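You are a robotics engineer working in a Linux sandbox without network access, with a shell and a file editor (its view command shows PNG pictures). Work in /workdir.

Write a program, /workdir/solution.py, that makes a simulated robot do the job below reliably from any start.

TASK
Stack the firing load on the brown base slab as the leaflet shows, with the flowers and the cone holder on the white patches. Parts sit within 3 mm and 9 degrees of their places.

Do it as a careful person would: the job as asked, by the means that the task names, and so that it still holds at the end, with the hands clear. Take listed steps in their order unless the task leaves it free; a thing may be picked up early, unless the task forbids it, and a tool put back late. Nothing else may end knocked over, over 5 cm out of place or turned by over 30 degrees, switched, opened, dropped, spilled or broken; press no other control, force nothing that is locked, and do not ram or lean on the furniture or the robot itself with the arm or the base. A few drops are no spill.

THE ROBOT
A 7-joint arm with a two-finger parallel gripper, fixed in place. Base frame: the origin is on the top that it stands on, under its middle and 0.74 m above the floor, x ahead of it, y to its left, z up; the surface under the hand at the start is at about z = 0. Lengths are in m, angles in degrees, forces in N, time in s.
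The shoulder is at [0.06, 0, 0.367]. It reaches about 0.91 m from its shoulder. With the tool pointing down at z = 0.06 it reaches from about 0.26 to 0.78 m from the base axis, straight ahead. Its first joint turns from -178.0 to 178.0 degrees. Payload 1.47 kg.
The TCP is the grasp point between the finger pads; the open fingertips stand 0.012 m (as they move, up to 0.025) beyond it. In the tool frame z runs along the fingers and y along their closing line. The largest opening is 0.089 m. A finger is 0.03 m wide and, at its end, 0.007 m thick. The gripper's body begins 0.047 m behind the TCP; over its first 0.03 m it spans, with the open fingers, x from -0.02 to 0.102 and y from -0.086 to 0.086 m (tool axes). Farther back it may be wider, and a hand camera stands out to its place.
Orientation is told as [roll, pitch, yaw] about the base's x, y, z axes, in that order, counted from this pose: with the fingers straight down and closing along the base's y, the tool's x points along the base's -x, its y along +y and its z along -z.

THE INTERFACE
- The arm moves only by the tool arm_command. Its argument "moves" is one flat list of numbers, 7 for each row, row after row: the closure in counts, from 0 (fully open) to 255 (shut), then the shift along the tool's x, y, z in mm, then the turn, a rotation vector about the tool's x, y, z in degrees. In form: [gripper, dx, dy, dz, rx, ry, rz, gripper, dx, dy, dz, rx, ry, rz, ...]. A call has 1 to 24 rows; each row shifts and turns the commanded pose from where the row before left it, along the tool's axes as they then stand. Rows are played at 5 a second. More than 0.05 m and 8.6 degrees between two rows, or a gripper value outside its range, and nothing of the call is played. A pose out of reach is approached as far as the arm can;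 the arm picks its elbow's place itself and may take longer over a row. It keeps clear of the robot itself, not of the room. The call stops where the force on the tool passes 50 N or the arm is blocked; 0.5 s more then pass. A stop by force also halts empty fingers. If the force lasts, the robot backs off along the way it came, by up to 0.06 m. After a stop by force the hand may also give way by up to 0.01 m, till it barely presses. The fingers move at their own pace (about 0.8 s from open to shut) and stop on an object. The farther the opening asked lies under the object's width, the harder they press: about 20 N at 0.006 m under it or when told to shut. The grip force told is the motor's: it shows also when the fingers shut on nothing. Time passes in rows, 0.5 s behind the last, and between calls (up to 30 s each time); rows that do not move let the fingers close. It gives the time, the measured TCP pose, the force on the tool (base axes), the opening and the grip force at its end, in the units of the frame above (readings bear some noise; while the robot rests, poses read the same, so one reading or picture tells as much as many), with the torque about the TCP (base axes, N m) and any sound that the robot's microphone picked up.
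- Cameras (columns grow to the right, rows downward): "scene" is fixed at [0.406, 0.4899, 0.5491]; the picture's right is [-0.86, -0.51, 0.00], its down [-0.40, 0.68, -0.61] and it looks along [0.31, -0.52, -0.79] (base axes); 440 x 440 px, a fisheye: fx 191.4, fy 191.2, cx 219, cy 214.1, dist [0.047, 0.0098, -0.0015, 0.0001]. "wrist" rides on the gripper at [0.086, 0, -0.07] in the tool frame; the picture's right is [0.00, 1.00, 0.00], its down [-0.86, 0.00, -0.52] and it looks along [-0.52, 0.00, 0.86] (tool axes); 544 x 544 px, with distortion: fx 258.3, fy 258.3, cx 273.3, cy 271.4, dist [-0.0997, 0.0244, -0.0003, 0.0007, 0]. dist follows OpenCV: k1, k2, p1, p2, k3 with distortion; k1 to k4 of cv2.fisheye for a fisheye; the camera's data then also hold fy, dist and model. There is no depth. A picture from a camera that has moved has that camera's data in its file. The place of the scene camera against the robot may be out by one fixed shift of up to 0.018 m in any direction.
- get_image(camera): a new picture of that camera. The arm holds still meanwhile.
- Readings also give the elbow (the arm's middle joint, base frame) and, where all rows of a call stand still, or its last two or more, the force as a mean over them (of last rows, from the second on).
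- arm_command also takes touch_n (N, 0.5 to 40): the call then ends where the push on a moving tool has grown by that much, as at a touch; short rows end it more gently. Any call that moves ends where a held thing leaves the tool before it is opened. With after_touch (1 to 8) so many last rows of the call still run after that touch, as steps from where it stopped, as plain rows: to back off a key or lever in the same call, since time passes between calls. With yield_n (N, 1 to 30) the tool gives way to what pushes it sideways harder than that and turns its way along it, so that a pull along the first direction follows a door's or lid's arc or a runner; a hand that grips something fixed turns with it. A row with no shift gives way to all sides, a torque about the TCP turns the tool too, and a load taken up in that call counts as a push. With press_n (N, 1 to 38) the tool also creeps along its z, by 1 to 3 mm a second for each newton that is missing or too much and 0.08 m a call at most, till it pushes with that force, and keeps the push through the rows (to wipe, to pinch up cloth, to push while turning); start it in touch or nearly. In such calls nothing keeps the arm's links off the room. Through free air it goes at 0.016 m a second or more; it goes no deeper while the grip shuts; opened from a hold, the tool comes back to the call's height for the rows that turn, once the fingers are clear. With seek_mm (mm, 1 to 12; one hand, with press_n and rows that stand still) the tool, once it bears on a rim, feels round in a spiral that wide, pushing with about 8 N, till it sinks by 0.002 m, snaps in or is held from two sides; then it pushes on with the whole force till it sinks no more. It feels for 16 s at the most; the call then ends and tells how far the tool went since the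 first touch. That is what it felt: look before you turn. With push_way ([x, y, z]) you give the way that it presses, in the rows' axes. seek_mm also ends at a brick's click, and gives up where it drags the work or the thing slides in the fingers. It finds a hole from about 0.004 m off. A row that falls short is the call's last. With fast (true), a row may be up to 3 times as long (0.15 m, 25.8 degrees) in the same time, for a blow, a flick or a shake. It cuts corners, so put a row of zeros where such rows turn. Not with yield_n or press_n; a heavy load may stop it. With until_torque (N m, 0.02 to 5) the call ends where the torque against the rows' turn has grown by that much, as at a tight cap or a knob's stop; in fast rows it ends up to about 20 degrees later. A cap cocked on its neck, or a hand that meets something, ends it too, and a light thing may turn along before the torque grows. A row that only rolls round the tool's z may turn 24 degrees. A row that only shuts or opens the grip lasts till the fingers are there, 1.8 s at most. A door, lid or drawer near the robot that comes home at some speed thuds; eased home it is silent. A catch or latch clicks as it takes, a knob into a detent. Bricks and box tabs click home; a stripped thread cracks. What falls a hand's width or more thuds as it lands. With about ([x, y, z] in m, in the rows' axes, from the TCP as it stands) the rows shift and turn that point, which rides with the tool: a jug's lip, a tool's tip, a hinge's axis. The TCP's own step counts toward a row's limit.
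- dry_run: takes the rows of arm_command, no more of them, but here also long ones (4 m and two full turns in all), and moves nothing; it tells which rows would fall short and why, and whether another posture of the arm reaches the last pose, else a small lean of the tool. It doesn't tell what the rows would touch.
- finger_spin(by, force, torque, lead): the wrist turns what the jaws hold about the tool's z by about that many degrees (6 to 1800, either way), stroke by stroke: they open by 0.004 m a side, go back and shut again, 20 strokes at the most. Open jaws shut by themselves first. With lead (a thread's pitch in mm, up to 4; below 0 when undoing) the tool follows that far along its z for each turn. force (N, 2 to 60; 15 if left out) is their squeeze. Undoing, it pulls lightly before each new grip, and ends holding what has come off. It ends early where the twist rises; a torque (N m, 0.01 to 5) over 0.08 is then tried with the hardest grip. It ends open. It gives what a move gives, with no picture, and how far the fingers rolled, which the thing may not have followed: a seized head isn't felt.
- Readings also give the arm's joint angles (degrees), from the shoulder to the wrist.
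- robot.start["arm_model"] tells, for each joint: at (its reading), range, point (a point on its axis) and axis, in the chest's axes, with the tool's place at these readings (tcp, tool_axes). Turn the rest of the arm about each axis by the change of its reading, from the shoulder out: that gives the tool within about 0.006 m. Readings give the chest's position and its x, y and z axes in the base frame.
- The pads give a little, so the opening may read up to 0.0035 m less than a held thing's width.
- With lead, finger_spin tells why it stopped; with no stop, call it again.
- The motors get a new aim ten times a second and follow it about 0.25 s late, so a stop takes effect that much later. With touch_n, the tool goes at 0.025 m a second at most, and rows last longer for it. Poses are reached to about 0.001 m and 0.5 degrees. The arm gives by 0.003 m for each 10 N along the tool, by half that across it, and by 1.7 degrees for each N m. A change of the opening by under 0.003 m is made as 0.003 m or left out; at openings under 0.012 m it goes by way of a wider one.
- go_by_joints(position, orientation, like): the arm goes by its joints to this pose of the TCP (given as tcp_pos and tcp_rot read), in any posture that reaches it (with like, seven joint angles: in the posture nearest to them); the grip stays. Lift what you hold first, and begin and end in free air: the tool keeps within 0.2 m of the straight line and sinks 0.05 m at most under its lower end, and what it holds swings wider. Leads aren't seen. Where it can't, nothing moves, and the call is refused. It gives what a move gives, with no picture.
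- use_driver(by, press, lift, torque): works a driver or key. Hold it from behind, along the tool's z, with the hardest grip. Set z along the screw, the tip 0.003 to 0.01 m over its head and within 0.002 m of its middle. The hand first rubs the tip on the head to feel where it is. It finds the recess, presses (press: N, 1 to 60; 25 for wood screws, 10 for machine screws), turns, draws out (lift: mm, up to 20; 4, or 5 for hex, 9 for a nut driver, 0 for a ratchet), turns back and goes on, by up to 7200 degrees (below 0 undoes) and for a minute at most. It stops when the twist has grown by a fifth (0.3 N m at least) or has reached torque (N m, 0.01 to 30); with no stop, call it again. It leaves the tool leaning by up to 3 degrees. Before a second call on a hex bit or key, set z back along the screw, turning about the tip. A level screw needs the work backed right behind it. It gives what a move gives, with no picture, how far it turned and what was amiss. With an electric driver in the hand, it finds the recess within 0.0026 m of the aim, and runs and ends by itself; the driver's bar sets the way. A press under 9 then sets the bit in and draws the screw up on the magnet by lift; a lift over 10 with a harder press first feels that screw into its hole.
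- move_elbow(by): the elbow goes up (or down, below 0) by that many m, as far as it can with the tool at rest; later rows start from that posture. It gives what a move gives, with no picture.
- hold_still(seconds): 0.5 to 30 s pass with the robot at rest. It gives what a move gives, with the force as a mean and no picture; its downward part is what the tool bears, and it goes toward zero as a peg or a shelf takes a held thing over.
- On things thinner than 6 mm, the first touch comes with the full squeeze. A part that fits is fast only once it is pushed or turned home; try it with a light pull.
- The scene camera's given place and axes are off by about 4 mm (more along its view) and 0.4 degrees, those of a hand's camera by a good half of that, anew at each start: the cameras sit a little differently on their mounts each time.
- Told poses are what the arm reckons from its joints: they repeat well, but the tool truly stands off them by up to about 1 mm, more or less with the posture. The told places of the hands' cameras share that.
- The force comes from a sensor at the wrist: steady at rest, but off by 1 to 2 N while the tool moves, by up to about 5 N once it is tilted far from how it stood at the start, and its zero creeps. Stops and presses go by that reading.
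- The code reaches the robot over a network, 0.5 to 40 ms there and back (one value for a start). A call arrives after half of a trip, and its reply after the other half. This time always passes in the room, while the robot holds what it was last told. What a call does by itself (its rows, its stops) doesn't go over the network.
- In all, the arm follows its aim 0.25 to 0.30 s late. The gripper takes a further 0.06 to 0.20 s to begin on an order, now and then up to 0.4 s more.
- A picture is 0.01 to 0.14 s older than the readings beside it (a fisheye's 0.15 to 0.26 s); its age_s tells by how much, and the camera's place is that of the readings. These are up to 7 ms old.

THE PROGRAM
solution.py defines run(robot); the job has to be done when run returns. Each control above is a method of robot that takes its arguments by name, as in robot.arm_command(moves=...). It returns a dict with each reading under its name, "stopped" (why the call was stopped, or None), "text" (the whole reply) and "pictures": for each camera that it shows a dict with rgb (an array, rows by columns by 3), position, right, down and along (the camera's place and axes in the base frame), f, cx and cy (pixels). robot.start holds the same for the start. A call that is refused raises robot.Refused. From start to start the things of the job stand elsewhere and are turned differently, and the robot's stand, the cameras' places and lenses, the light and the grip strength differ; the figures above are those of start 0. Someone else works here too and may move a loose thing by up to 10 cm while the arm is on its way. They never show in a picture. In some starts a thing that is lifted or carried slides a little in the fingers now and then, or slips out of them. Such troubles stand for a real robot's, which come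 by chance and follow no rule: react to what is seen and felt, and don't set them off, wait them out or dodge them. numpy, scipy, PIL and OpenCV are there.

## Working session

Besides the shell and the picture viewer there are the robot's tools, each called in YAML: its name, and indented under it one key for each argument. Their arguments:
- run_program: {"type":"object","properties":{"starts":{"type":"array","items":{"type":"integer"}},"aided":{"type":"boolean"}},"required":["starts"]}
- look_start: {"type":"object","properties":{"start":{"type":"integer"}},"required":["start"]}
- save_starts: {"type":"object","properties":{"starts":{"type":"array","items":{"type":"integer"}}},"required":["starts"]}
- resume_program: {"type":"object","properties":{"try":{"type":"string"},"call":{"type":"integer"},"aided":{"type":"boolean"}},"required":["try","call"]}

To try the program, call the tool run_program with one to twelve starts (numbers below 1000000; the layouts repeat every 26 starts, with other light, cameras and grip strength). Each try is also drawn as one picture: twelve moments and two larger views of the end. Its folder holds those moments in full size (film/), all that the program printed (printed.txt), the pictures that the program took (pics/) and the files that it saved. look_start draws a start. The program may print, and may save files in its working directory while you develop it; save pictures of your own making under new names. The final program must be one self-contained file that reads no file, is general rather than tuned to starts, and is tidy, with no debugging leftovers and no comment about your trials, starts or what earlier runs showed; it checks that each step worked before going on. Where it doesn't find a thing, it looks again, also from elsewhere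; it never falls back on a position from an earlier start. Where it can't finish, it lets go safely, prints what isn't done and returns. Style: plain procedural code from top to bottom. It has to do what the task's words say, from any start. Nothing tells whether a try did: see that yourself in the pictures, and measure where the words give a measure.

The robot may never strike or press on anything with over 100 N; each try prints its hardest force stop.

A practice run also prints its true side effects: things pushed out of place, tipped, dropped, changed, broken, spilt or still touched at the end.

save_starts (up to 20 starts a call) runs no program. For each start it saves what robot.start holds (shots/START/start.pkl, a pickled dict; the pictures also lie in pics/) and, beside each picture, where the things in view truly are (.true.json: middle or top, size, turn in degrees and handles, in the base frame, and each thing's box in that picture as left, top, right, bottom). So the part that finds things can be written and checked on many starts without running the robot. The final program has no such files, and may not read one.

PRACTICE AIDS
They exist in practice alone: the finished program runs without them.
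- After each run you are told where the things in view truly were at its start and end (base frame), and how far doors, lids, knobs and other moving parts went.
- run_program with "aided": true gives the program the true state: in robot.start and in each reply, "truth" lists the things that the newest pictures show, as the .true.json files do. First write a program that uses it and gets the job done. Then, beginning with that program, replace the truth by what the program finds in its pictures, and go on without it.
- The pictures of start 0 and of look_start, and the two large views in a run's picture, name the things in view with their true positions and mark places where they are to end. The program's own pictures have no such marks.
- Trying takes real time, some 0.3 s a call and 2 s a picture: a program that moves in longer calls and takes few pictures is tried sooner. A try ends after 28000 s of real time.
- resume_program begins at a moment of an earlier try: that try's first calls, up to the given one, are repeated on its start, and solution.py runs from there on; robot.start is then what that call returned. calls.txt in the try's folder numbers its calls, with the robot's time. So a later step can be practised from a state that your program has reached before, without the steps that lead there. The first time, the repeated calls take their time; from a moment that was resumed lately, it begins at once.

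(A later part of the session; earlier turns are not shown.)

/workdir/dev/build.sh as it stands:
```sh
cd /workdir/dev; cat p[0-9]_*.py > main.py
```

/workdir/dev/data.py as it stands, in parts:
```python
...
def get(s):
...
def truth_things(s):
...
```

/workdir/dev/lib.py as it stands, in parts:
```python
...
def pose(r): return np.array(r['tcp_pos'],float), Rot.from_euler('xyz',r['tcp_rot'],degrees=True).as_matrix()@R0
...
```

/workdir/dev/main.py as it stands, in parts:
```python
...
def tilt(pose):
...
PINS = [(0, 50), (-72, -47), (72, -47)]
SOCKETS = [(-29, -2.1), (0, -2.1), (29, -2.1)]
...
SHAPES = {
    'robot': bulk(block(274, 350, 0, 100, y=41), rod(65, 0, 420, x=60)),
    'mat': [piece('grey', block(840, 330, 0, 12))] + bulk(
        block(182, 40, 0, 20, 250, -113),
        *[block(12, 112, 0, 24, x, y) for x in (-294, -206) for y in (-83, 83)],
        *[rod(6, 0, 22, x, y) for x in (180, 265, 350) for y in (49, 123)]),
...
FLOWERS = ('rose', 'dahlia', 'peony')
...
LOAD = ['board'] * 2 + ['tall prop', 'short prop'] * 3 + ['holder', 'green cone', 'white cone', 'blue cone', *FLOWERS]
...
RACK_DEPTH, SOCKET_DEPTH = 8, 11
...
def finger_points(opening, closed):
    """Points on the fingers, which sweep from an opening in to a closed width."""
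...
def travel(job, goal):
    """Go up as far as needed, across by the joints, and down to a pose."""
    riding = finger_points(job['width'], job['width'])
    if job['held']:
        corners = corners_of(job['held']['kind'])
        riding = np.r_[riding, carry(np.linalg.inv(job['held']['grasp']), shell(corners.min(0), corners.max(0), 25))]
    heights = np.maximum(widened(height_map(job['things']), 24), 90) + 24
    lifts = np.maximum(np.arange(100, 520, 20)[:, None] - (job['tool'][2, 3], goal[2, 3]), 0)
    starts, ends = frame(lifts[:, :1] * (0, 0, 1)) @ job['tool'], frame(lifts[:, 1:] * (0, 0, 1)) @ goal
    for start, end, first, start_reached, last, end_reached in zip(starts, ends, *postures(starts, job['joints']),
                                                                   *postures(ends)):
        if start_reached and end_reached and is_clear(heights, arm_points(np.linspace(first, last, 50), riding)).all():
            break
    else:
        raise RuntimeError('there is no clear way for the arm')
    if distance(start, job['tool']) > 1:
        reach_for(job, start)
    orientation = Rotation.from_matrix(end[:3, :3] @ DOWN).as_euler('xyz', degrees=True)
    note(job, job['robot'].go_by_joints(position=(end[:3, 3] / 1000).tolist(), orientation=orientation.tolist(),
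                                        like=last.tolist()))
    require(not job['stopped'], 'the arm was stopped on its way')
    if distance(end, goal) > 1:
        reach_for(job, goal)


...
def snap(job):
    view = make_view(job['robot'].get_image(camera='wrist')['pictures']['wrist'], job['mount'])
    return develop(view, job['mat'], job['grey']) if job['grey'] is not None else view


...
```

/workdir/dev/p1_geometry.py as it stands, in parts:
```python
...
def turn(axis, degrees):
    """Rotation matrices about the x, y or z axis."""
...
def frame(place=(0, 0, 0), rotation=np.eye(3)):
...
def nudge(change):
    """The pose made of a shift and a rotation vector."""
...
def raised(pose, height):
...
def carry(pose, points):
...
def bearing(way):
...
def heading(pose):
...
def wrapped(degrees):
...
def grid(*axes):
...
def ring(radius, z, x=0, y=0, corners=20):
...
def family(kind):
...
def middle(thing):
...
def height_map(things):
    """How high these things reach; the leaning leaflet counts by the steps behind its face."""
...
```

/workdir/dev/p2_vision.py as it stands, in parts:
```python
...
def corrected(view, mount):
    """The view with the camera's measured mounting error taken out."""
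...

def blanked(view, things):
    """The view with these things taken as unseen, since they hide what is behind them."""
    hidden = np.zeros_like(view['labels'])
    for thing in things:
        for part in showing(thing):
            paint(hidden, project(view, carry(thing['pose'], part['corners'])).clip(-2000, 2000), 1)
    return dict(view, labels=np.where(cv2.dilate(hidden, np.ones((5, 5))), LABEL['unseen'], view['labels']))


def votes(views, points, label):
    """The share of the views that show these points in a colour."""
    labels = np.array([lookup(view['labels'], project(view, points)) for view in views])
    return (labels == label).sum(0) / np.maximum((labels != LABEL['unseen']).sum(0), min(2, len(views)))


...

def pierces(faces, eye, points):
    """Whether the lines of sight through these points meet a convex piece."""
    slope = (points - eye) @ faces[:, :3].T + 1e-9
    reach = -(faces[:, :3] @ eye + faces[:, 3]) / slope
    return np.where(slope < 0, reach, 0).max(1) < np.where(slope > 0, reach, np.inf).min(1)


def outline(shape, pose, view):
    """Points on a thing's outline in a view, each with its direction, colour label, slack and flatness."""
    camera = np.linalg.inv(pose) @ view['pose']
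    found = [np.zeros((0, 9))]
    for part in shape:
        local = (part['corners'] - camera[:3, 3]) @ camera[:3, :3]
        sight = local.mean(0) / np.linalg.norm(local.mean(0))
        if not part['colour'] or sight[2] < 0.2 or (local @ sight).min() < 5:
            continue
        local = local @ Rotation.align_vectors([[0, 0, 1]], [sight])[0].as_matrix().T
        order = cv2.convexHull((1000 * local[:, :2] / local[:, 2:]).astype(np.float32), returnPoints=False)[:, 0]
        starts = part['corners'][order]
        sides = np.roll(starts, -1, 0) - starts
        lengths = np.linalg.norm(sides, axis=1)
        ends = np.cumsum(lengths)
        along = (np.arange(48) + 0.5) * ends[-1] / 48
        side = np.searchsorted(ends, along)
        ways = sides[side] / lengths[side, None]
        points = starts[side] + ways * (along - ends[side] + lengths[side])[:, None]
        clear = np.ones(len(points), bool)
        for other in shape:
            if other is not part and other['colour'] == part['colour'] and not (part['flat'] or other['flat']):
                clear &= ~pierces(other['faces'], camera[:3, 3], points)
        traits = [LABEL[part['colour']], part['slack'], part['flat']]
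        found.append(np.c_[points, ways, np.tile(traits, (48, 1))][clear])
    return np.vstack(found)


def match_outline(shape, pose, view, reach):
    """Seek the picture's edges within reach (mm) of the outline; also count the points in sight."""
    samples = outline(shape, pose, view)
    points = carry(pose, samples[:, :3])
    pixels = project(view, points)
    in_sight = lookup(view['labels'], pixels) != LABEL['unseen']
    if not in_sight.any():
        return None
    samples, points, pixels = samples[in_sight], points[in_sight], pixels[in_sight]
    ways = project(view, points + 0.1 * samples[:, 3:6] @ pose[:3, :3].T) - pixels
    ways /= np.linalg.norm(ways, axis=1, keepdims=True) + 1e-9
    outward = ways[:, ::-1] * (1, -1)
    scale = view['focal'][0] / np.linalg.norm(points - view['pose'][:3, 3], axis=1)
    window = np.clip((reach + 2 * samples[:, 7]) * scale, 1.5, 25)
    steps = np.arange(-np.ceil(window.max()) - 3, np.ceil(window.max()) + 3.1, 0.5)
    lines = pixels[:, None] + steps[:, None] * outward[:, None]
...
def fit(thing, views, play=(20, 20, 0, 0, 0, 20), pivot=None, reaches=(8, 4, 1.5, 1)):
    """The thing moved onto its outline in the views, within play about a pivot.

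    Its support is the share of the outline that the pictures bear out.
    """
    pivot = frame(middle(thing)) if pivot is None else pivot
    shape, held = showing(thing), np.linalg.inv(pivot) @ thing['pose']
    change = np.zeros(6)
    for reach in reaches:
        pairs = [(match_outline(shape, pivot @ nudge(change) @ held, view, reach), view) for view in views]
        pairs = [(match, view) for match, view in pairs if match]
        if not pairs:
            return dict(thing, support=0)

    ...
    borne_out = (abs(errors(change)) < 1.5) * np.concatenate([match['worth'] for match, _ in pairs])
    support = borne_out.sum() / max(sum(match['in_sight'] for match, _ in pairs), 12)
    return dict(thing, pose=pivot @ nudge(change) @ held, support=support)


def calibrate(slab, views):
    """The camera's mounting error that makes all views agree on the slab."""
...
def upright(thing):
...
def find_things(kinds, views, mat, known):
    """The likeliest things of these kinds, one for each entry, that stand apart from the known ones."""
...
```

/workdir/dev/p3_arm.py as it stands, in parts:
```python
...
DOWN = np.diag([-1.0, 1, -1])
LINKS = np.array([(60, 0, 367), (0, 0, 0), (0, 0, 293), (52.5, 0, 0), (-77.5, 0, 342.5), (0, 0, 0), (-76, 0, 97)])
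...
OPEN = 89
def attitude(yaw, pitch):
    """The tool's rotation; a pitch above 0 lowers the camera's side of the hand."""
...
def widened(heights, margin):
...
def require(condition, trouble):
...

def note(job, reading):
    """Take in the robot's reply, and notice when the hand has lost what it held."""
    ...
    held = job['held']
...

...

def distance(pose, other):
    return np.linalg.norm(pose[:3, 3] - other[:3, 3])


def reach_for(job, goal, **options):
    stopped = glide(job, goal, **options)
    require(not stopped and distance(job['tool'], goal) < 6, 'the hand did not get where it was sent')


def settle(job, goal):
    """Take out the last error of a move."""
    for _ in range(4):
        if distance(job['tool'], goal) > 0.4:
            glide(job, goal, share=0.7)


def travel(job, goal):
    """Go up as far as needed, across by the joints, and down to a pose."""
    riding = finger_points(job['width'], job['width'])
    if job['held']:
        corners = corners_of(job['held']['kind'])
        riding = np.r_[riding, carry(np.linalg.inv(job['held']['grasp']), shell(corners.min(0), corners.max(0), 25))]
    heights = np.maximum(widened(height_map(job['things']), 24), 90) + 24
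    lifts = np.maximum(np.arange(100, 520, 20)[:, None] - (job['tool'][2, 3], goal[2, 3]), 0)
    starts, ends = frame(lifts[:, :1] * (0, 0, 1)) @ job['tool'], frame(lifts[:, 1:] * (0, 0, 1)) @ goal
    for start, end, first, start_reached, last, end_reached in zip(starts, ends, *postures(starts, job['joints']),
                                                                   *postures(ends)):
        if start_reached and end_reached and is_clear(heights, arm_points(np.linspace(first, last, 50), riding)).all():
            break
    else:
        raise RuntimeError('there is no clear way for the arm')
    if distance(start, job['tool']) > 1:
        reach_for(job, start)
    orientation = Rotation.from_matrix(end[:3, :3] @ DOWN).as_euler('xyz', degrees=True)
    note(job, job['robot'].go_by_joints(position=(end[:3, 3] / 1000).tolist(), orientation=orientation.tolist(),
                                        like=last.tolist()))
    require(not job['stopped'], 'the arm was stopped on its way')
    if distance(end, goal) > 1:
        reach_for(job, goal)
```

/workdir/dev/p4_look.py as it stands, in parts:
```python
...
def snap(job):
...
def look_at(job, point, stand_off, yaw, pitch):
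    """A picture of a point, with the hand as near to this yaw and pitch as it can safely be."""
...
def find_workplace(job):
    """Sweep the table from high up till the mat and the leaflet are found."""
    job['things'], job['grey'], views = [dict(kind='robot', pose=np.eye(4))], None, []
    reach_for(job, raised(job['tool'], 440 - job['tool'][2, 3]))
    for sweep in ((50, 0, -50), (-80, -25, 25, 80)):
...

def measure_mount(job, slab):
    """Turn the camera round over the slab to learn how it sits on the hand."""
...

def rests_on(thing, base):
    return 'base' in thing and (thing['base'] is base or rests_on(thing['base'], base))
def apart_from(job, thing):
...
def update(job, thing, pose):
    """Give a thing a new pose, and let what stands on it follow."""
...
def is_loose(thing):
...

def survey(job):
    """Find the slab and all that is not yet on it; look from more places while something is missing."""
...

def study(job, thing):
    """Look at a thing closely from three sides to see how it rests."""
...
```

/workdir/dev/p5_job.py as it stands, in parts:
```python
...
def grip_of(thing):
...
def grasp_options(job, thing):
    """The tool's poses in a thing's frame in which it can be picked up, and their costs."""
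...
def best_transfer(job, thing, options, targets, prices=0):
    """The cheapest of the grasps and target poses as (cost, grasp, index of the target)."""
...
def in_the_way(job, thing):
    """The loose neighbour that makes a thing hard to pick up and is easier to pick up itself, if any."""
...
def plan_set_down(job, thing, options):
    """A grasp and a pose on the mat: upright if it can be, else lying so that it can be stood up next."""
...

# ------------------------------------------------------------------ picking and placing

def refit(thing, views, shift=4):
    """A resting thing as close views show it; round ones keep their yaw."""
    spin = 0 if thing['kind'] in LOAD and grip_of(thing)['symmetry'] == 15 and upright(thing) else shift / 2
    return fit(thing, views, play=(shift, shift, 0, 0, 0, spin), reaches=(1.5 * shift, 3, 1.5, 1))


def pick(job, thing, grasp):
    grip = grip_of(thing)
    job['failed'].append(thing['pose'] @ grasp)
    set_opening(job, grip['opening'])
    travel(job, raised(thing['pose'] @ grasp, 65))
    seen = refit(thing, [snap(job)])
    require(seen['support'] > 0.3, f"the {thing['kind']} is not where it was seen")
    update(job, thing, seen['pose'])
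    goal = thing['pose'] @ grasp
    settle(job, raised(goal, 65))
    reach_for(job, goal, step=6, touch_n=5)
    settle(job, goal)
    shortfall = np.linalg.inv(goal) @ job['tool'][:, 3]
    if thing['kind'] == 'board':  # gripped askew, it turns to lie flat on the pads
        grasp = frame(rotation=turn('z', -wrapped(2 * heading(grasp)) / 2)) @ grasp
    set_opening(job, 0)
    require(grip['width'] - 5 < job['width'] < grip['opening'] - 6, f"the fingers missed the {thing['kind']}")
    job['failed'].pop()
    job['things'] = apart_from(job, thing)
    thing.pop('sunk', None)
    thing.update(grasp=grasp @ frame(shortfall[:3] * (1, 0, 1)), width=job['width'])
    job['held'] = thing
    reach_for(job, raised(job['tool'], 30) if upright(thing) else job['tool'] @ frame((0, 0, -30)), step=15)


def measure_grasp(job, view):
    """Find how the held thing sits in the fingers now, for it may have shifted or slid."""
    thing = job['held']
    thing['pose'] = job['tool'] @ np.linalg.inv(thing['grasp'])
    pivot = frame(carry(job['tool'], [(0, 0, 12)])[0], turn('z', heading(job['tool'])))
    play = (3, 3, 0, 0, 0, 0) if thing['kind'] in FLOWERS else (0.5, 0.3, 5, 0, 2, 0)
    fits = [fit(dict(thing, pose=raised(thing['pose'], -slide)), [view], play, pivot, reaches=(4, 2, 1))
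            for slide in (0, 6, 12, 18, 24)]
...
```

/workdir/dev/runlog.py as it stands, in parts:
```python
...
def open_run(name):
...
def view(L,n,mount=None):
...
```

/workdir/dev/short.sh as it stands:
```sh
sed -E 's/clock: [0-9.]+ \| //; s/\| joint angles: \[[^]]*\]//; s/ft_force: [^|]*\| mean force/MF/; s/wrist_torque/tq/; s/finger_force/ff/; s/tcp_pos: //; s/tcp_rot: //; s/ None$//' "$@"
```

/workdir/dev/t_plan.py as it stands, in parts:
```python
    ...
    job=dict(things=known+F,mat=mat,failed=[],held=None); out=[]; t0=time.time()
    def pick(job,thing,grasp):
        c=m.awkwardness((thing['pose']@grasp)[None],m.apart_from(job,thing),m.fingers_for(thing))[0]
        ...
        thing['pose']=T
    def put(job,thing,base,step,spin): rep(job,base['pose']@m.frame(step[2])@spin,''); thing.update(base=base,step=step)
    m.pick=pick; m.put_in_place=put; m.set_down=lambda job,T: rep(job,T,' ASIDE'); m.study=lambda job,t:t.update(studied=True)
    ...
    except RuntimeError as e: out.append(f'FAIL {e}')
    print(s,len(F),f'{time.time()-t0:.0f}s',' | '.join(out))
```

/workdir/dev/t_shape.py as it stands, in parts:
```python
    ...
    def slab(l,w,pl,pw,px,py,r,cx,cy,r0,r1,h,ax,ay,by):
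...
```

View /tmp/o.png

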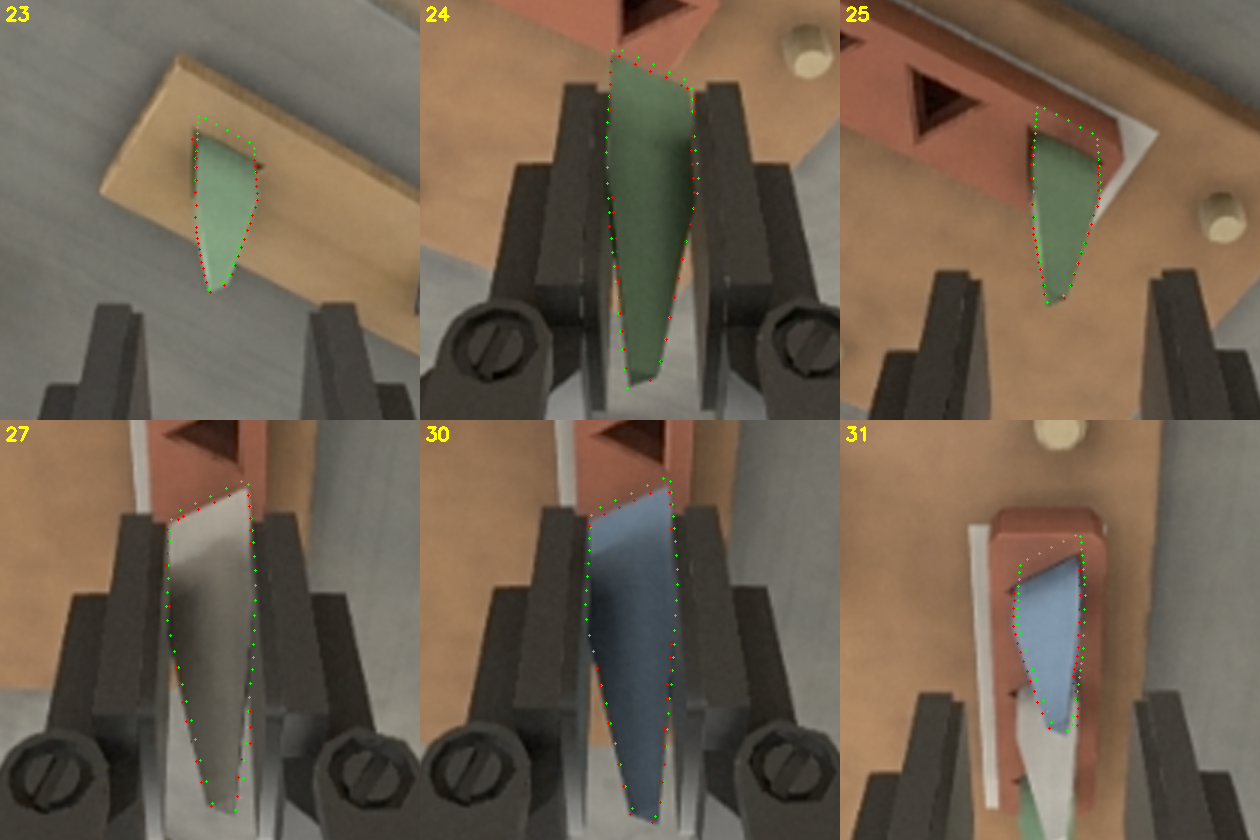

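```bash
cd /workdir/dev; python - <<'E'
from runlog import *
L=open_run('012')
mo=np.array([-0.62,-1.1,-2.85,0.015,0.29,0.05])
ax=m.Rotation.from_matrix(np.array([[0,1,0],[-0.857,0,-0.515],[-0.515,0,0.857]]).T).as_matrix()
for tag,t,ns in L['fits']:
    if t['kind'] in ('slab',) or (tag=='refit' and t['kind'] in ('board',)): continue
    v=view(L,ns[0],mo); tool=v['told']@np.linalg.inv(m.frame((86,0,-70),ax)); R=m.turn('z',m.heading(tool))
    pivot=m.frame(m.carry(tool,[(0,0,12)])[0],R)
    c=m.middle(t) if 'cone' not in t['kind'] else m.carry(t['pose'],[(0,2.33,29.1)])[0]
    tr=min(L['truth'][ns[0]],key=lambda o:np.linalg.norm(np.array(o['centre'])*1000-c)); e=np.array(tr['centre'])*1000-c
    if np.linalg.norm(e)<8: print(ns[0],tag,t['kind'],'truth-est',(e@R).round(1),'truth',m.carry(np.linalg.inv(pivot),[np.array(tr['centre'])*1000])[0].round(1),tr['tilt'],f"h{m.heading(tool):.0f}")
E
```

```text
17 refit rose truth-est [-0.7 -0.1  0. ] truth [ -0.6   0.  -60.5] 0 h-149
18 hand rose truth-est [-1.4 -0.8 -0.2] truth [-1.3 -1.1  3.2] 0 h77
19 refit rose truth-est [-1.5 -0.5  0. ] truth [ -1.4  -0.9 -46.9] 0 h77
20 refit holder truth-est [ 0.6 -0.5  0.8] truth [  0.8   3.6 -72.4] 0 h-45
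21 hand holder truth-est [-0.7  1.1  1.2] truth [-0.5  1.1 -6.7] 0 h-223
22 refit holder truth-est [0.  1.1 0.8] truth [ -1.2   0.4 -58. ] 0 h-223
23 refit green cone truth-est [-0.3 -0.2 -0.1] truth [ -0.9  -3.3 -63.8] 0 h-103
24 hand green cone truth-est [-2.2 -0.2  1. ] truth [-0.5 -3.2  0.6] 1 h77
24 refit holder truth-est [ 0.4 -0.1  0.8] truth [-13.3 -27.8 -64.4] 0 h77
25 refit green cone truth-est [-0.3  0.1 -0.1] truth [ -1.   -3.3 -50.1] 0 h77
25 refit holder truth-est [-1.6 -2.1  0.8] truth [-15.5 -29.3 -75.1] 0 h77
26 refit white cone truth-est [ 0.3  0.5 -0.1] truth [ -0.5   2.2 -63.4] 0 h-46
27 hand white cone truth-est [-0.7  0.4 -0.8] truth [-0.8  0.3 -1.3] 1 h-224
27 refit holder truth-est [0.1 0.6 0.8] truth [ -2.2   0.4 -64.3] 0 h-224
28 refit white cone truth-est [ 0.4  0.8 -0.1] truth [ -1.7   0.8 -51.1] 0 h-223
28 refit holder truth-est [0.2 0.8 0.8] truth [ -1.7   0.8 -76.1] 0 h-223
29 refit blue cone truth-est [ 0.9  0.3 -0.1] truth [  0.5   1.7 -63.1] 0 h-43
30 hand blue cone truth-est [-1.4  0.1 -0.5] truth [-1.6  0.1  0.9] 0 h-223
30 refit holder truth-est [-0.4  0.1  0.8] truth [ 28.9   1.  -65.1] 0 h-223
31 refit blue cone truth-est [-0.2  0.9 -0.1] truth [ -2.5   0.5 -49. ] 0 h-223
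31 refit holder truth-est [-0.2  1.   0.8] truth [ 27.3   0.7 -74. ] 0 h-223
32 refit tall prop truth-est [ 1.2 -0.6  0.2] truth [ -1.5  -2.6 -76.9] 0 h-226
33 hand tall prop truth-est [ 2.3 -0.6 -0.5] truth [  1.5  -0.3 -11.7] 1 h-43
34 refit tall prop truth-est [ 0.6 -1.3  0.2] truth [ -1.7   0.2 -63. ] 0 h-43
35 refit tall prop truth-est [-0.   0.2  0.2] truth [ -2.3  -1.3 -76.6] 0 h-222
36 hand tall prop truth-est [ 1.6 -0.8 -0.9] truth [ -0.   -0.7 -11.6] 1 h-43
37 refit tall prop truth-est [ 0.6 -0.   0.2] truth [ -2.    1.5 -61.8] 0 h-43
38 refit tall prop truth-est [ 1.1 -0.8  0.2] truth [ -2.1  -2.  -77.1] 0 h-218
39 hand tall prop truth-est [ 0.6  0.8 -0.8] truth [  1.1   1.  -12.3] 1 h-223
40 refit tall prop truth-est [1.  0.1 0.2] truth [ -0.2   0.  -62.3] 0 h-223
42 hand board truth-est [ 0.9  0.4 -1.6] truth [ 0.8 -1.8 -8.4] 5 h-223
47 refit dahlia truth-est [-0.8 -0.4  0.5] truth [ -0.9   0.1 -63.7] 0 h-208
48 hand dahlia truth-est [-0.3 -0.1 -0.5] truth [-0.1  0.2  0. ] 0 h-43
49 refit dahlia truth-est [-0.  -0.5  0.5] truth [  0.3  -0.2 -49.3] 0 h-43
53 refit peony truth-est [-0.9 -0.8  0. ] truth [ -0.6   1.  -61.7] 0 h-226
54 hand peony truth-est [-1.1 -0.1 -1.3] truth [-0.9  0.   2.9] 0 h62
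55 refit peony truth-est [-1.1 -0.   0. ] truth [ -0.7   0.  -47.3] 0 h62
56 refit short prop truth-est [ 0.7 -0.8  0.2] truth [ -0.9  -2.5 -68.1] 0 h-233
57 hand short prop truth-est [ 2.5 -1.1 -1.1] truth [ 1.5 -0.6 -2.5] 1 h-43
58 refit short prop truth-est [ 0.4 -0.9  0.2] truth [  0.6   0.  -53.6] 0 h-43
59 refit short prop truth-est [0.  0.1 0.2] truth [ -3.3   0.3 -71.5] 0 h-164
60 hand short prop truth-est [-0.2 -0.2  0.3] truth [-1.   0.  -9.8] 0 h17
61 refit short prop truth-est [ 0.1 -0.4  0.2] truth [ -0.   -0.4 -60.8] 0 h17
62 refit short prop truth-est [0.7 0.3 0.2] truth [ -2.8  -1.2 -73.8] 0 h-188
63 hand short prop truth-est [ 0.6 -0.6 -0.8] truth [-0.6 -0.4 -8.5] 0 h2
64 refit short prop truth-est [ 0.8 -0.8  0.2] truth [ -0.2  -0.  -58.6] 0 h2
66 hand board truth-est [ 1.6 -0.9 -0.9] truth [-0.   1.3 -3.7] 0 h-43
```

```bash
cd /workdir/dev; python - <<'E'
def sub(s,a,b):
    assert s.count(a)==1,(s.count(a),a); return s.replace(a,b)
def cut(s,a,b,new):
    i=s.index(a); j=s.index(b,i); return s[:i]+new+s[j:]
s=open('p2_vision.py').read()
s=cut(s,'def blanked','def votes','''def screened(view, things):
    """The view with the solid pieces that may hide something in it."""
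    return dict(view, screens=[part['faces'] @ np.linalg.inv(thing['pose']) for thing in things
                               for part in SHAPES[thing['kind']] if thing['kind'] in LOAD and not part['flat']])


''')
s=cut(s,'def pierces','def outline','''def pierces(faces, eye, points, within=np.inf):
    """Whether the lines of sight meet a convex piece, within a share of their way to these points."""
    slope = (points - eye) @ faces[:, :3].T + 1e-9
    reach = -(faces[:, :3] @ eye + faces[:, 3]) / slope
    return np.where(slope < 0, reach, 0).max(1) < np.where(slope > 0, reach, within).min(1)


''')
s=sub(s,'''    if not in_sight.any():
''','''    for faces in view.get('screens', ()):
        in_sight &= ~pierces(faces, view['pose'][:3, 3], points, 0.98)
    if not in_sight.any():
''')
s=sub(s,"return dict(thing, support=0)","return dict(thing, support=0, in_sight=0)")
s=sub(s,'''    support = borne_out.sum() / max(sum(match['in_sight'] for match, _ in pairs), 12)
    return dict(thing, pose=pivot @ nudge(change) @ held, support=support)''','''    in_sight = sum(match['in_sight'] for match, _ in pairs)
    return dict(thing, pose=pivot @ nudge(change) @ held, support=borne_out.sum() / max(in_sight, 12), in_sight=in_sight)''')
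open('p2_vision.py','w').write(s)

s=open('p3_arm.py').read()
s=cut(s,'def note(','def travel(','''def distance(pose, other):
    return np.linalg.norm(pose[:3, 3] - other[:3, 3])


def note(job, reading, goal):
    """Take in the robot's reply to a move toward a goal, and notice when the hand has lost what it held.

    The tool scatters a little about the pose that the next rows start from, which is kept as the aim.
    """
    rotation = Rotation.from_euler('xyz', reading['tcp_rot'], degrees=True).as_matrix() @ DOWN
    tool = frame(1000 * np.array(reading['tcp_pos']), rotation)
    arrived = not reading.get('stopped') and abs((tool - goal) * (100, 100, 100, 1)).max() < 2
    job.update(tool=tool, aim=frame(0.7 * goal[:3, 3] + 0.3 * tool[:3, 3], goal[:3, :3]) if arrived else tool,
               width=1000 * reading['width'], joints=np.array(reading['joint angles'], float),
               stopped=reading.get('stopped'))
    held = job['held']
    if held and (job['width'] < held['width'] / 3 or 'left' in (job['stopped'] or '')):
        job['held'] = None
        raise RuntimeError(f"the {held['kind']} slipped out of the fingers")


def set_opening(job, opening):
    job['grip'] = round(255 * (1 - min(opening / OPEN, 1)))
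    note(job, job['robot'].arm_command(moves=[job['grip'], 0, 0, 0, 0, 0, 0]), job['aim'])


def glide(job, goal, step=45, **options):
    """Move the tool straight toward a pose; tells whether something stopped it."""
    change = np.linalg.inv(job['aim']) @ goal
    shift, twist = change[:3, 3], Rotation.from_matrix(change[:3, :3]).as_rotvec(degrees=True)
    count = int(max(np.linalg.norm(shift) / step, np.linalg.norm(twist) / 8)) + 1
    rows = np.array([[job['grip'], *shift @ nudge(np.r_[0, 0, 0, twist * row / count])[:3, :3] / count, *twist / count]
                     for row in range(count)])
    for first in range(0, count, 24):
        note(job, job['robot'].arm_command(moves=rows[first:first + 24].ravel().tolist(), **options), goal)
        if job['stopped']:
            return True
    return False


def reach_for(job, goal, **options):
    stopped = glide(job, goal, **options)
    require(not stopped and distance(job['tool'], goal) < 6, 'the hand did not get where it was sent')


''')
s=sub(s,"widened(height_map(job['things']), 24)","widened(height_map(apart_from(job, job['held'])), 24)")
s=sub(s,"@ job['tool'], frame(lifts[:, 1:]","@ job['aim'], frame(lifts[:, 1:]")
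s=sub(s,"if distance(start, job['tool']) > 1:","if distance(start, job['aim']) > 1:")
s=sub(s,"like=last.tolist()))","like=last.tolist()), end)")
open('p3_arm.py','w').write(s)

s=open('p4_look.py').read()
s=sub(s,"reach_for(job, raised(job['tool'], 440 - job['tool'][2, 3]))","reach_for(job, raised(job['aim'], 440 - job['aim'][2, 3]))")
s=cut(s,'def measure_mount','def rests_on','''def measure_mount(job, slab, far_views):
    """Turn the camera round over the slab, at two heights, to learn how it sits on the hand."""
    views, (x, y, _) = [], slab['pose'][:3, 3]
    for turned, height in ((-135, 150), (-45, 95), (45, 150), (135, 95)):
        travel(job, frame((x, y, height), attitude(bearing(slab['pose'][:3, 3] - LINKS[0]) + 180 + turned, 0)))
        views.append(snap(job))
    mount = calibrate(slab, [screened(view, job['things']) for view in views + far_views])
    seen = fit(slab, [corrected(view, mount) for view in views])
    require(seen['support'] > 0.5, 'the slab is not where it was seen')
    job['mount'], slab['pose'] = mount, seen['pose']
    for thing in filter(is_loose, job['things']):
        thing['pose'] = refit(job, thing, [corrected(view, mount) for view in far_views])['pose']


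''')
s=cut(s,'def survey','def study','''def refit(job, thing, views):
    """A resting thing as these views show it past the others; round ones keep their yaw."""
    spin = 0 if family(thing['kind']) in ('prop', 'flower') and upright(thing) else 2
    others = [other for other in job['things'] if other is not thing]
    return fit(thing, [screened(view, others) for view in views], play=(4, 4, 0, 0, 0, spin), reaches=(6, 4, 2.5, 1.5, 1))


def confirm(job, thing, views):
    """Bring a thing's pose up to date, unless it is hidden in these views."""
    seen = refit(job, thing, views)
    if seen['in_sight'] > 20:
        require(seen['support'] > 0.35, f"the {thing['kind']} is not where it was")
        update(job, thing, seen['pose'])


def survey(job):
    """Find all that is not yet stacked; look from more places while something is missing."""
    tours = ([(-250, 0), (-50, -70), (80, 80), (220, -90), (420, -30), (310, 150)],
             [(480, 120), (250, 240), (480, -140), (150, -120), (-100, 120), (-400, -60)])
    stacked = [thing for thing in job['things'] if 'base' in thing]
    known = [thing for thing in job['things'] if not is_loose(thing) and (stacked or thing['kind'] != 'slab')]
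    wanted = ['slab'] + LOAD
    for thing in known:
        if thing['kind'] in wanted:
            wanted.remove(thing['kind'])
    views = []
    for side, tour in zip((90, 0), tours):
        views += [look_at(job, carry(job['mat'], [(*spot, 12)])[0], 370, heading(job['mat']) + side, -14)
                  for spot in tour]
        found = find_things(wanted, views, job['mat'], known)
        job['things'] = known + found
        if len(found) == len(wanted):
            break
    return views


''')
open('p4_look.py','w').write(s)
E
python - <<'E'
s=open('/workdir/dev/p5_job.py').read()
i=s.index('# ------------------------------------------------------------------ picking and placing')
s=s[:i]+'''# ------------------------------------------------------------------ picking and placing

def pick(job, thing, grasp):
    grip = grip_of(thing)
    job['failed'].append(thing['pose'] @ grasp)
    set_opening(job, grip['opening'])
    travel(job, raised(thing['pose'] @ grasp, 65))
    confirm(job, thing, [snap(job)])
    goal = thing['pose'] @ grasp
    reach_for(job, raised(goal, 60))
    reach_for(job, goal, step=6, touch_n=5)
    shortfall = np.linalg.inv(goal) @ job['tool'][:, 3]
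    if thing['kind'] == 'board':  # gripped askew, it turns to lie flat on the pads
        grasp = frame(rotation=turn('z', -wrapped(2 * heading(grasp)) / 2)) @ grasp
    set_opening(job, 0)
    require(grip['width'] - 5 < job['width'] < grip['opening'] - 6, f"the fingers missed the {thing['kind']}")
    job['failed'].pop()
    thing.update(grasp=grasp @ frame(shortfall[:3] * (1, 0, 1)), width=job['width'], sunk=0)
    job['held'] = thing
    reach_for(job, raised(job['aim'], 30) if upright(thing) else job['aim'] @ frame((0, 0, -30)), step=15)


def measure_grasp(job, view):
    """Find how the held thing sits in the fingers now: it may have shifted a little, or slid and tipped."""
    thing = job['held']
    pivot = frame(carry(job['tool'], [(0, 0, 12)])[0], turn('z', heading(job['tool'])))
    held = np.linalg.inv(pivot) @ job['tool'] @ np.linalg.inv(thing['grasp'])
    give = {'flower': (3, 3, 0, 0, 0, 0), 'board': (1, 0.5, 1, 0, 4, 1)}.get(family(thing['kind']), (0, 0, 3, 0, 0, 0))
    fits = [fit(dict(thing, pose=pivot @ held), [view], give, pivot, reaches=(4, 2, 1))]
    fits += [fit(dict(thing, pose=pivot @ frame((0, 0, -slide), turn('y', tip)) @ held), [view], (1, 0.5, 5, 0, 3, 0),
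                 pivot, reaches=(4, 2, 1)) for slide, tip in grid((0, 6, 12, 18, 24), (0, -7, 7))]
    seen = max(fits, key=lambda seen: seen['support'] + 0.2 * (seen is fits[0]))
    if seen['support'] > 0.3:
        thing['grasp'] = np.linalg.inv(seen['pose']) @ job['tool']
    update(job, thing, job['tool'] @ np.linalg.inv(thing['grasp']))


def lower(job, goal, force):
    """Feel down to a little under a pose; gives how far above it the hand was stopped."""
    glide(job, raised(goal, -6), step=3, touch_n=force)
    return job['tool'][2, 3] - goal[2, 3]


def seat(job, goal, depth):
    """Put the held thing down, depth into its seat; where it lands on the rim, try a little to each side."""
    force = 8 if job['held']['kind'] == 'board' else 4
    sides = np.r_[[(0, 0, 0)], ring(1.5, 0, corners=4)[[2, 0, 1, 3]], ring(3, 0, corners=8)]
    for side in sides @ turn('z', heading(goal) + 90).T:
        aim = frame(side) @ goal
        reach_for(job, raised(aim, depth + 5), step=10)
        gap = lower(job, aim, force)
        if 2 < gap < depth - 1:
            gap = lower(job, aim, force + 4)
        if gap < 3 or not depth:
            return
        reach_for(job, raised(job['aim'], depth + 5 - gap), step=10)
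    raise RuntimeError(f"the {job['held']['kind']} did not go into its seat")


def release(job, pose):
    """Leave the held thing in this pose and draw the hand up."""
    thing, job['held'] = job['held'], None
    update(job, thing, pose)
    set_opening(job, grip_of(thing)['opening'])
    reach_for(job, raised(job['aim'], 50), step=15)


def set_down(job, target):
    """Put the held thing on the mat."""
    thing = job['held']
    travel(job, raised(target @ thing['grasp'], 35))
    measure_grasp(job, snap(job))
    seat(job, target @ thing['grasp'], 0)
    release(job, target)
    thing['studied'] = False


def let_go(job):
    """Free the hand and raise it: what it holds goes on the mat, or else straight down till it touches."""
    thing = job['held']
    try:
        if thing:
            set_down(job, plan_set_down(job, dict(thing, pose=np.eye(4)), (thing['grasp'][None], np.zeros(1)))[1])
    except (RuntimeError, job['robot'].Refused):
        if job['held']:
            job['held'] = None
            glide(job, raised(job['aim'], -job['aim'][2, 3]), step=5, touch_n=6)
    if job['grip'] == 255:
        set_opening(job, job['width'] + 14)
    glide(job, raised(job['aim'], max(280 - job['aim'][2, 3], 0)), step=25)


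# ------------------------------------------------------------------ the job

# The leaflet's steps: what goes where on which base.
STEPS = ([('rose', 'slab', (55, 28, 18)), ('holder', 'slab', (0, -42, 18))]
         + [(f'{colour} cone', 'holder', (*socket, 4)) for colour, socket in zip(('green', 'white', 'blue'), SOCKETS)]
         + [('tall prop', 'slab', (*pin, 18)) for pin in PINS]
         + [('board', 'slab', (0, 0, 88)), ('dahlia', 'board', (-54, 18, 9)), ('peony', 'board', (54, 18, 9))]
         + [('short prop', 'board', (*pin, 9)) for pin in PINS]
         + [('board', 'board', (0, 0, 61))])


def base_of(job, step):
    bases = [thing for thing in job['things'] if thing['kind'] == step[1] and not is_loose(thing)]
    require(bases, f'no {step[1]} is to be seen')
    return bases[0]


def steps_left(job):
    return [step for step in STEPS if not any('base' in thing and thing['step'] == step for thing in job['things'])]


def ideal_pose(thing):
    return ideal_pose(thing['base']) @ frame(thing['step'][2]) if 'base' in thing else thing['pose']


def place_on(base, step):
    """A step's place on its base, drawn toward its ideal place as far as a seat's play allows."""
    place = base['pose'] @ frame(step[2])
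    error = (ideal_pose(base) @ frame(step[2]) - place)[:3, 3]
    return frame(error * 0.7 / max(np.linalg.norm(error), 0.7)) @ place


def misplacement(thing):
    """How far a stacked thing is off its place on its base, counting its twist where that matters."""
    error = np.linalg.inv(thing['base']['pose'] @ frame(thing['step'][2])) @ thing['pose']
    twist = abs(wrapped(heading(error))) if grip_of(thing)['symmetry'] == 360 else 0
    return np.linalg.norm(error[:3, 3]) + twist / 3


def verify(job, thing, views):
    """Check that a stacked thing sits in its place; if it doesn't, it counts as loose again."""
    base = thing.pop('base')
    confirm(job, thing, views)
    if misplacement(dict(thing, base=base)) < 1.5 + 0.3 * thing['tries'] + 2 * (grip_of(thing)['seat'] > 0):
        thing['base'] = base


def check_level(job):
    """Look over the top level of the stack from two sides."""
    boards = [thing for thing in job['things'] if thing['kind'] == 'board' and not is_loose(thing)]
    base = max(boards or [base_of(job, STEPS[0])], key=lambda thing: thing['pose'][2, 3])
    facing = bearing(base['pose'][:3, 3] - LINKS[0]) + 180
    views = [look_at(job, middle(base), 250, facing + turned, 5) for turned in (-80, 80)]
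    confirm(job, base, views)
    for thing in [thing for thing in job['things'] if rests_on(thing, base)]:
        verify(job, thing, views)


def put_in_place(job, thing, base, step, spin):
    """Carry the held thing to its place, seat it, and see whether it sits well."""
    depth = grip_of(thing)['seat']
    travel(job, raised(place_on(base, step) @ spin @ thing['grasp'], depth + 30))
    view = snap(job)
    measure_grasp(job, view)
    if thing['kind'] != 'board':
        confirm(job, base, [view])
    seat(job, place_on(base, step) @ spin @ thing['grasp'], depth)
    release(job, place_on(base, step) @ spin)
    thing.update(base=base, step=step, sunk=SOCKET_DEPTH * (base['kind'] == 'holder'), tries=thing.get('tries', 0) + 1)
    views = [snap(job)]
    if base['kind'] == 'holder':
        confirm(job, base['base'], views)
        verify(job, base, views)
    elif thing['kind'] != 'board':
        confirm(job, base, views)
    verify(job, thing, views)


def advance(job, step):
    """Bring a thing of the step's kind to its place, or first to where it can be picked up well."""
    base = base_of(job, step)
    loose = [thing for thing in job['things'] if thing['kind'] == step[0] and is_loose(thing)]
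    require(loose, f'no {step[0]} is to be seen')
    loose = [thing for thing in loose if thing.get('step') == step] or loose
    angles = np.arange(0, 360, grip_of(loose[0])['symmetry'])
    spins = frame(rotation=turn('z', angles))
    prices = 10 * (angles > 0) * (len(angles) == 3)
    plans = [(*best_transfer(job, thing, grasp_options(job, thing), place_on(base, step) @ spins, prices), thing)
             for thing in loose if upright(thing)]
    # The harder board goes first, while the load is still low; of the props, the easiest.
    plans = sorted((plan for plan in plans if np.isfinite(plan[0])), key=lambda plan: plan[0], reverse=step[0] == 'board')
    cost, grasp, index, thing = plans[0] if plans else (np.inf, None, None, loose[0])
    neighbour = in_the_way(job, thing)
    if neighbour:
        thing, cost = neighbour, np.inf
    if not thing.get('studied') and (thing['kind'] in FLOWERS or not upright(thing)):
        study(job, thing)
    elif np.isfinite(cost):
        pick(job, thing, grasp)
        put_in_place(job, thing, base, step, spins[index])
    else:
        grasp, target = plan_set_down(job, thing, grasp_options(job, thing))
        pick(job, thing, grasp)
        set_down(job, target)


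def take_stock(job):
    """Find out where everything is, at the start and after a setback."""
    if job['grey'] is None:
        find_workplace(job)
    if any('base' in thing for thing in job['things']):
        check_level(job)
    views = survey(job)
    if not job['mount'].any():
        measure_mount(job, base_of(job, STEPS[0]), views)


def stack(job):
    """Work through the steps; each level is checked before a board covers it."""
    for _ in range(3 * len(STEPS)):
        if steps_left(job) and steps_left(job)[0][0] == 'board':
            check_level(job)
        if not steps_left(job):
            return
        advance(job, steps_left(job)[0])


def run(robot):
    job = dict(robot=robot, held=None, grip=0, grey=None, mount=np.zeros(6), failed=[], things=[])
    note(job, robot.start, np.eye(4))
    for _ in range(10):
        try:
            take_stock(job)
            stack(job)
            break
        except (RuntimeError, robot.Refused) as trouble:
            print('Setback:', trouble)
            let_go(job)
    let_go(job)
    for kind, base, _ in steps_left(job):
        print(f'Not done: the {kind} is not in its place on the {base}.')
'''
open('/workdir/dev/p5_job.py','w').write(s)
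E
sh build.sh; python -c "import main"
```

```text
(no output)
```

```bash
cd /workdir/dev; cat > ed.py <<'E'
class F:
    def __init__(s,n): s.n='/workdir/dev/'+n; s.s=open(s.n).read()
    def sub(s,a,b):
        assert s.s.count(a)==1,(s.s.count(a),a); s.s=s.s.replace(a,b); return s
    def cut(s,a,b,new):
        i=s.s.index(a); j=s.s.index(b,i+1) if b else len(s.s); s.s=s.s[:i]+new+s.s[j:]; return s
    def __enter__(s): return s
    def __exit__(s,t,*a):
        if t is None:
            open(s.n,'w').write(s.s); import os; os.system('sh /workdir/dev/build.sh')
E
python - <<'E'
from ed import F
with F('p4_look.py') as f:
    f.cut('def confirm','def survey','''def confirm(job, thing, views):
    """Bring a thing's pose up to date from the views; tells whether it is there, or else hidden."""
    seen = refit(job, thing, views)
    hidden, there = seen['in_sight'] <= 20, seen['support'] > 0.35
    if there and not hidden:
        update(job, thing, seen['pose'])
    return there or hidden


''')
    f.sub('''    known = [thing for thing in job['things'] if not is_loose(thing) and (stacked or thing['kind'] != 'slab')]
''','''    known = [thing for thing in job['things'] if not is_loose(thing) and thing['kind'] != 'slab'
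             or any(rests_on(other, thing) for other in stacked)]
''')
with F('p3_arm.py') as f:
    f.sub('''    riding = finger_points(job['width'], job['width'])
''','''    if abs((job['aim'] - goal) * (100, 100, 100, 1)).max() < 15:
        return reach_for(job, goal)
    riding = finger_points(job['width'], job['width'])
''')
with F('p5_job.py') as f:
    f.sub("    confirm(job, thing, [snap(job)])\n    goal","    require(confirm(job, thing, [snap(job)]), f\"the {thing['kind']} is not where it was seen\")\n    goal")
    f.cut('def verify','def advance','''def sits_well(job, thing, views):
    leeway = 1.5 + 0.3 * thing['tries'] + 2 * (grip_of(thing)['seat'] > 0)
    return confirm(job, thing, views) and misplacement(thing) < leeway


def check_level(job):
    """Look over the top level of the stack from two sides; what doesn't sit well counts as loose again."""
    boards = [thing for thing in job['things'] if thing['kind'] == 'board' and not is_loose(thing)]
    base = max(boards or [base_of(job, STEPS[0])], key=lambda thing: thing['pose'][2, 3])
    facing = bearing(base['pose'][:3, 3] - LINKS[0]) + 180
    views = [look_at(job, middle(base), 250, facing + turned, 5) for turned in (-80, 80)]
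    confirm(job, base, views)
    level = [thing for thing in job['things'] if rests_on(thing, base)] or [base]
    for thing in sorted(level, key=lambda thing: thing['pose'][2, 3]):
        if not sits_well(job, thing, views):
            del thing['base']


def put_in_place(job, thing, base, step, spin):
    """Carry the held thing to its place, seat it, and see whether it sits well."""
    depth = grip_of(thing)['seat']
    travel(job, raised(place_on(base, step) @ spin @ thing['grasp'], depth + 30))
    view = snap(job)
    measure_grasp(job, view)
    require(thing['kind'] == 'board' or confirm(job, base, [view]), f"the {base['kind']} is not where it was seen")
    seat(job, place_on(base, step) @ spin @ thing['grasp'], depth)
    release(job, place_on(base, step) @ spin)
    thing.update(base=base, step=step, sunk=SOCKET_DEPTH * (base['kind'] == 'holder'), tries=thing.get('tries', 0) + 1)
    touched, views = [base, thing] if base['kind'] == 'holder' else [thing], [snap(job)]
    if thing['kind'] != 'board':
        confirm(job, touched[0]['base'], views)
    if not all(sits_well(job, thing, views) for thing in touched):
        check_level(job)


''')
E
cat > wrap.py <<'E'
import sys,time,pickle,traceback,os,importlib.util
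import numpy as np
spec=importlib.util.spec_from_file_location('main',os.environ.get('MAIN','/workdir/dev/main.py')); m=importlib.util.module_from_spec(spec); spec.loader.exec_module(m)
np.set_printoptions(precision=1,suppress=True,linewidth=200)
LOG=dict(fits=[],n=0,calls=0,truth={},time={},err=[]); J={}; STOP=[None]
class Done(BaseException): pass
class Proxy:
    def __init__(s,r): s.r=r; s.start=r.start; s.Refused=r.Refused
    def __getattr__(s,k):
        def f(**kw):
            LOG['calls']+=1; t=time.time()
            try: out=getattr(s.r,k)(**kw)
            except s.r.Refused as e: say('REFUSED',k,e,np.array(kw.get('like',0))); raise
            LOG['time'][k]=LOG['time'].get(k,0)+time.time()-t
            if k=='get_image': LOG['n']+=1; LOG['truth'][LOG['n']]=out.get('truth')
            else:
                J['clock']=out['clock']; J['force']=out['ft_force']
                if out['stopped'] and 'as much as was asked' not in out['stopped']: say('STOP',k,out['stopped'][:200])
                elif 'out of reach' in out['text']: say('OUT OF REACH',out['text'][-160:])
                if 'thud' in out['text'] or 'sound' in out['text'].lower(): say('SOUND',[l for l in out['text'].split('\n') if 'thud' in l or 'sound' in l.lower()][0][-150:])
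            return out
        return f
def say(*a):
    s=' '.join(str(x) for x in a); open('trace.txt','a').write(f"[{LOG['calls']} p{LOG['n']} {J.get('clock',0):.0f}s] {s}\n")
def wrap(name,before=None,after=None):
    f=getattr(m,name)
    def g(*a,**k):
        b=before(*a,**k) if before else None
        r=f(*a,**k)
        if after: after(r,b,*a,**k)
        return r
    setattr(m,name,g)
def short(t): return t['kind'].replace(' cone','').replace(' prop','')
def snapped(v,b,job): v['n']=LOG['n']; J['job']=job; LOG.update(mount=job['mount'],grey=job['grey'],mat=job.get('mat'))
wrap('snap',after=snapped)
def keep(tag,t,views): LOG['fits'].append((tag,{k:t[k] for k in ('kind','pose','sunk','support') if k in t},[v['n'] for v in views]))
def refitted(r,b,job,thing,views,*a,**k):
    if len(views)>3: return
    keep('refit',r,views); say(' ',short(thing),f"s{r['support']:.2f}"+(f"/{r['in_sight']}" if r['in_sight']<40 else ''),(m.middle(r)-m.middle(thing))[:2])
wrap('refit',after=refitted)
def measured(r,g,job,view):
    t=job['held']; a=job['tool']@np.linalg.inv(g); b=job['tool']@np.linalg.inv(t['grasp']); R=m.turn('z',m.heading(job['tool']))
    f=m.fit(dict(t,pose=b),[view],np.full(6,1e-3),reaches=(1,)); keep('hand',f,[view])
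    ry=(m.Rotation.from_matrix(b[:3,:3]@a[:3,:3].T).as_rotvec(degrees=True)@R)[1]
    say(' hand',f"s{f['support']:.2f}",(b[:3,3]-a[:3,3])@R,f'ry{ry:.1f}' if abs(ry)>.05 else '')
wrap('measure_grasp',before=lambda job,view:job['held']['grasp'],after=measured)
wrap('lower',after=lambda r,b,job,goal,force:say(f' gap {r:.1f}',(job['tool']-goal)[:2,3],'' if job['stopped'] else 'NO TOUCH'))
wrap('note',after=lambda r,b,job,reading,goal:LOG['err'].append((LOG['calls'],bool(job['stopped']),(job['tool']-goal)[:3,3],job['tool'][:3,3])))
def picking(job,t,g):
    T=t['pose']@g; say('PICK',short(t),m.middle(t).round().astype(int),f"y{m.heading(T):.0f} p{-np.degrees(np.arcsin(T[2,0])):.0f}",'' if m.upright(t) else 'lying')
wrap('pick',before=picking,after=lambda r,b,job,t,g:say(f" w{job['width']:.1f}"))
def placed(r,b,job,t,base,step,spin):
    if 'base' not in t: say(' AGAIN')
    else: say(' off',(np.linalg.inv(m.ideal_pose(t))@t['pose'])[:2,3])
    if STOP[0] and STOP[0](job): raise Done
wrap('put_in_place',after=placed)
wrap('check_level',before=lambda job:say('CHECK'))
wrap('set_down',before=lambda job,T:say(' SET DOWN',T[:3,3],f'tilt {m.tilt(T):.0f}'))
wrap('survey',after=lambda r,b,job:say('survey',', '.join(f"{t['kind']}{'' if m.upright(t) else ' L'} {t['support']:.2f}" for t in job['things'] if m.is_loose(t) and (t.get('support',1)<0.6 or not m.upright(t))),len(job['things'])))
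wrap('study',after=lambda r,b,job,t:say('study',t['kind'],f"s{t['support']:.2f} tilt {m.tilt(t['pose']):.0f}"))
wrap('measure_mount',after=lambda r,b,job,*a:say('mount',np.round(job['mount'],2).tolist()))
m.print=lambda *a:(say('##',*a),print(*a))
def run(robot):
    t0=time.time()
    try: m.run(Proxy(robot))
    except Done: pass
    except Exception: say(traceback.format_exc()); print(traceback.format_exc()[-600:])
    job=J['job']; LOG['things']=[{k:t[k] for k in ('kind','pose','step') if k in t} for t in job['things']]
    pickle.dump(LOG,open('log.pkl','wb')); print('calls',LOG['calls'],'pics',LOG['n'],f'{time.time()-t0:.0f}s',{k:round(v) for k,v in LOG['time'].items()})
E
cat > tr.sh <<'E'
for d in "$@"; do for r in /workdir/runs/$d*; do echo "== $r"; cat $r/trace.txt | sed -E 's/^\[[0-9]+ (p[0-9]+) [0-9]+s\]/\1/' | tr '\n' '|' | sed -E 's/\|p[0-9]+  +/; /g; s/\|/\n/g; s/  +/ /g; s/\[ /[/g; s/ \]/]/g; s/ ;/;/g; s/ p-0/ p0/g'; tail -1 $r/printed.txt; done; done
E
sed -i 's/def pick(job,thing,grasp):/m.check_level=lambda job:None\n    def pick(job,thing,grasp):/; s/thing.update(base=base,step=step)/thing.update(base=base,step=step,tries=1)/' t_plan.py; python t_plan.py 0 8 25; python t_sight.py 0 14
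cat > ../solution.py <<'E'
import sys; sys.path.insert(0,'/workdir/dev')
import wrap
from wrap import run
wrap.STOP[0]=lambda job: len(wrap.m.steps_left(job))<=9 and wrap.m.steps_left(job)[0][0]=='tall prop'
E
```

```text
0 19 20s 
8 19 19s FAIL the short prop cannot be set down
25 19 26s short prop ASIDE: 0 p0 q4 55 > 0 p0 q4 85 | tall prop ASIDE: 0 p48 q4 45 > 0 p48 q4 134 | tall prop ASIDE: 0 p-12 q4 113 > 0 p78 q4 138
0 16 8.5s ['rose  0.56', 'dahlia  0.50']
14 16 7.4s ['blue cone  0.59', 'white cone  0.59', 'WRONG rose True 3.2 0.53', 'dahlia  0.42']
```

```bash
cd /workdir/dev; cat t_why.py; python - <<'E'
from data import *
import main as m
F,mat=truth_things(8)
job=dict(things=F,mat=mat,failed=[],held=None)
for t in F:
    if 'prop' in t['kind']:
        o=m.grasp_options(job,t); print(t['kind'],m.middle(t),m.carry(np.linalg.inv(mat),[m.middle(t)])[0],len(o[1]),o[1].min(initial=999))
E
```

```text
import sys,time;sys.path.insert(0,'/workdir/dev')
from data import *
import main as m
def why(s,kind,keep=None):
    F,mat=truth_things(s); C=[t for t in F if t['kind']==kind]
    t=max(C,key=lambda t:np.hypot(*(t['pose'][:2,3]-(60,0)))+1000*(not m.upright(t)))
    job=dict(things=[x for x in F if x is t or keep is None or x['kind'] in keep+('robot','mat','leaflet','slab')],mat=mat,failed=[])
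    c=m.middle(t); print('==',s,kind,c,'r',np.hypot(*(c[:2]-(60,0))).round(),'az',m.bearing(c-(60,0,0)).round(),'head',m.heading(t['pose']).round(),'axis',t['pose'][:3,2])
    G=m.grasp_poses(t)[0]; G=G.reshape((-1,)+G.shape[2:]); q,ok=m.postures(G.reshape(-1,4,4)); pts=m.arm_points(q,m.fingers_for(t)); H=m.height_map(m.apart_from(job,t))
    lv=sum(m.is_clear(m.widened(H,k),pts).astype(int) for k in (0,2,4,6,10,14,20)).reshape(G.shape[:2]); ok=ok.reshape(G.shape[:2]); q=q.reshape(G.shape[:2]+(7,))
    for i in range(len(G)): print(int(m.wrapped(m.heading(G[i,0]))),' '.join((f"{q[i,j,3]:3.0f}" if ok[i,j] else '  -')+('!' if abs(q[i,j,6])>168 else '/')+str(lv[i,j]) for j in range(G.shape[1])))
    return job,t,G
if __name__=='__main__':
    truth_things(8)
    job,t,G=why(2,'short prop',keep=())
    o=m.grasp_options(job,t); print(o[1]); sp=m.free_spots(job,t); print(sp)
    print(m.resting(t['kind'],t['pose'][:3,:3]), t['pose'])
tall prop [255.  480.   55.8] [225.  -75.   55.8] 45 0.0
tall prop [ 84.  302.   55.8] [396.  103.   55.8] 89 2.630641191730547
tall prop [209.  422.   55.8] [271.  -17.   55.8] 217 0.0
short prop [606.  469.   46.8] [-126.   -64.    46.8] 138 2.0
short prop [194.  309.   46.8] [286.   96.   46.8] 22 0.0
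short prop [203.  261.   46.8] [277.  144.   46.8] 19 3.9999999999999907
```

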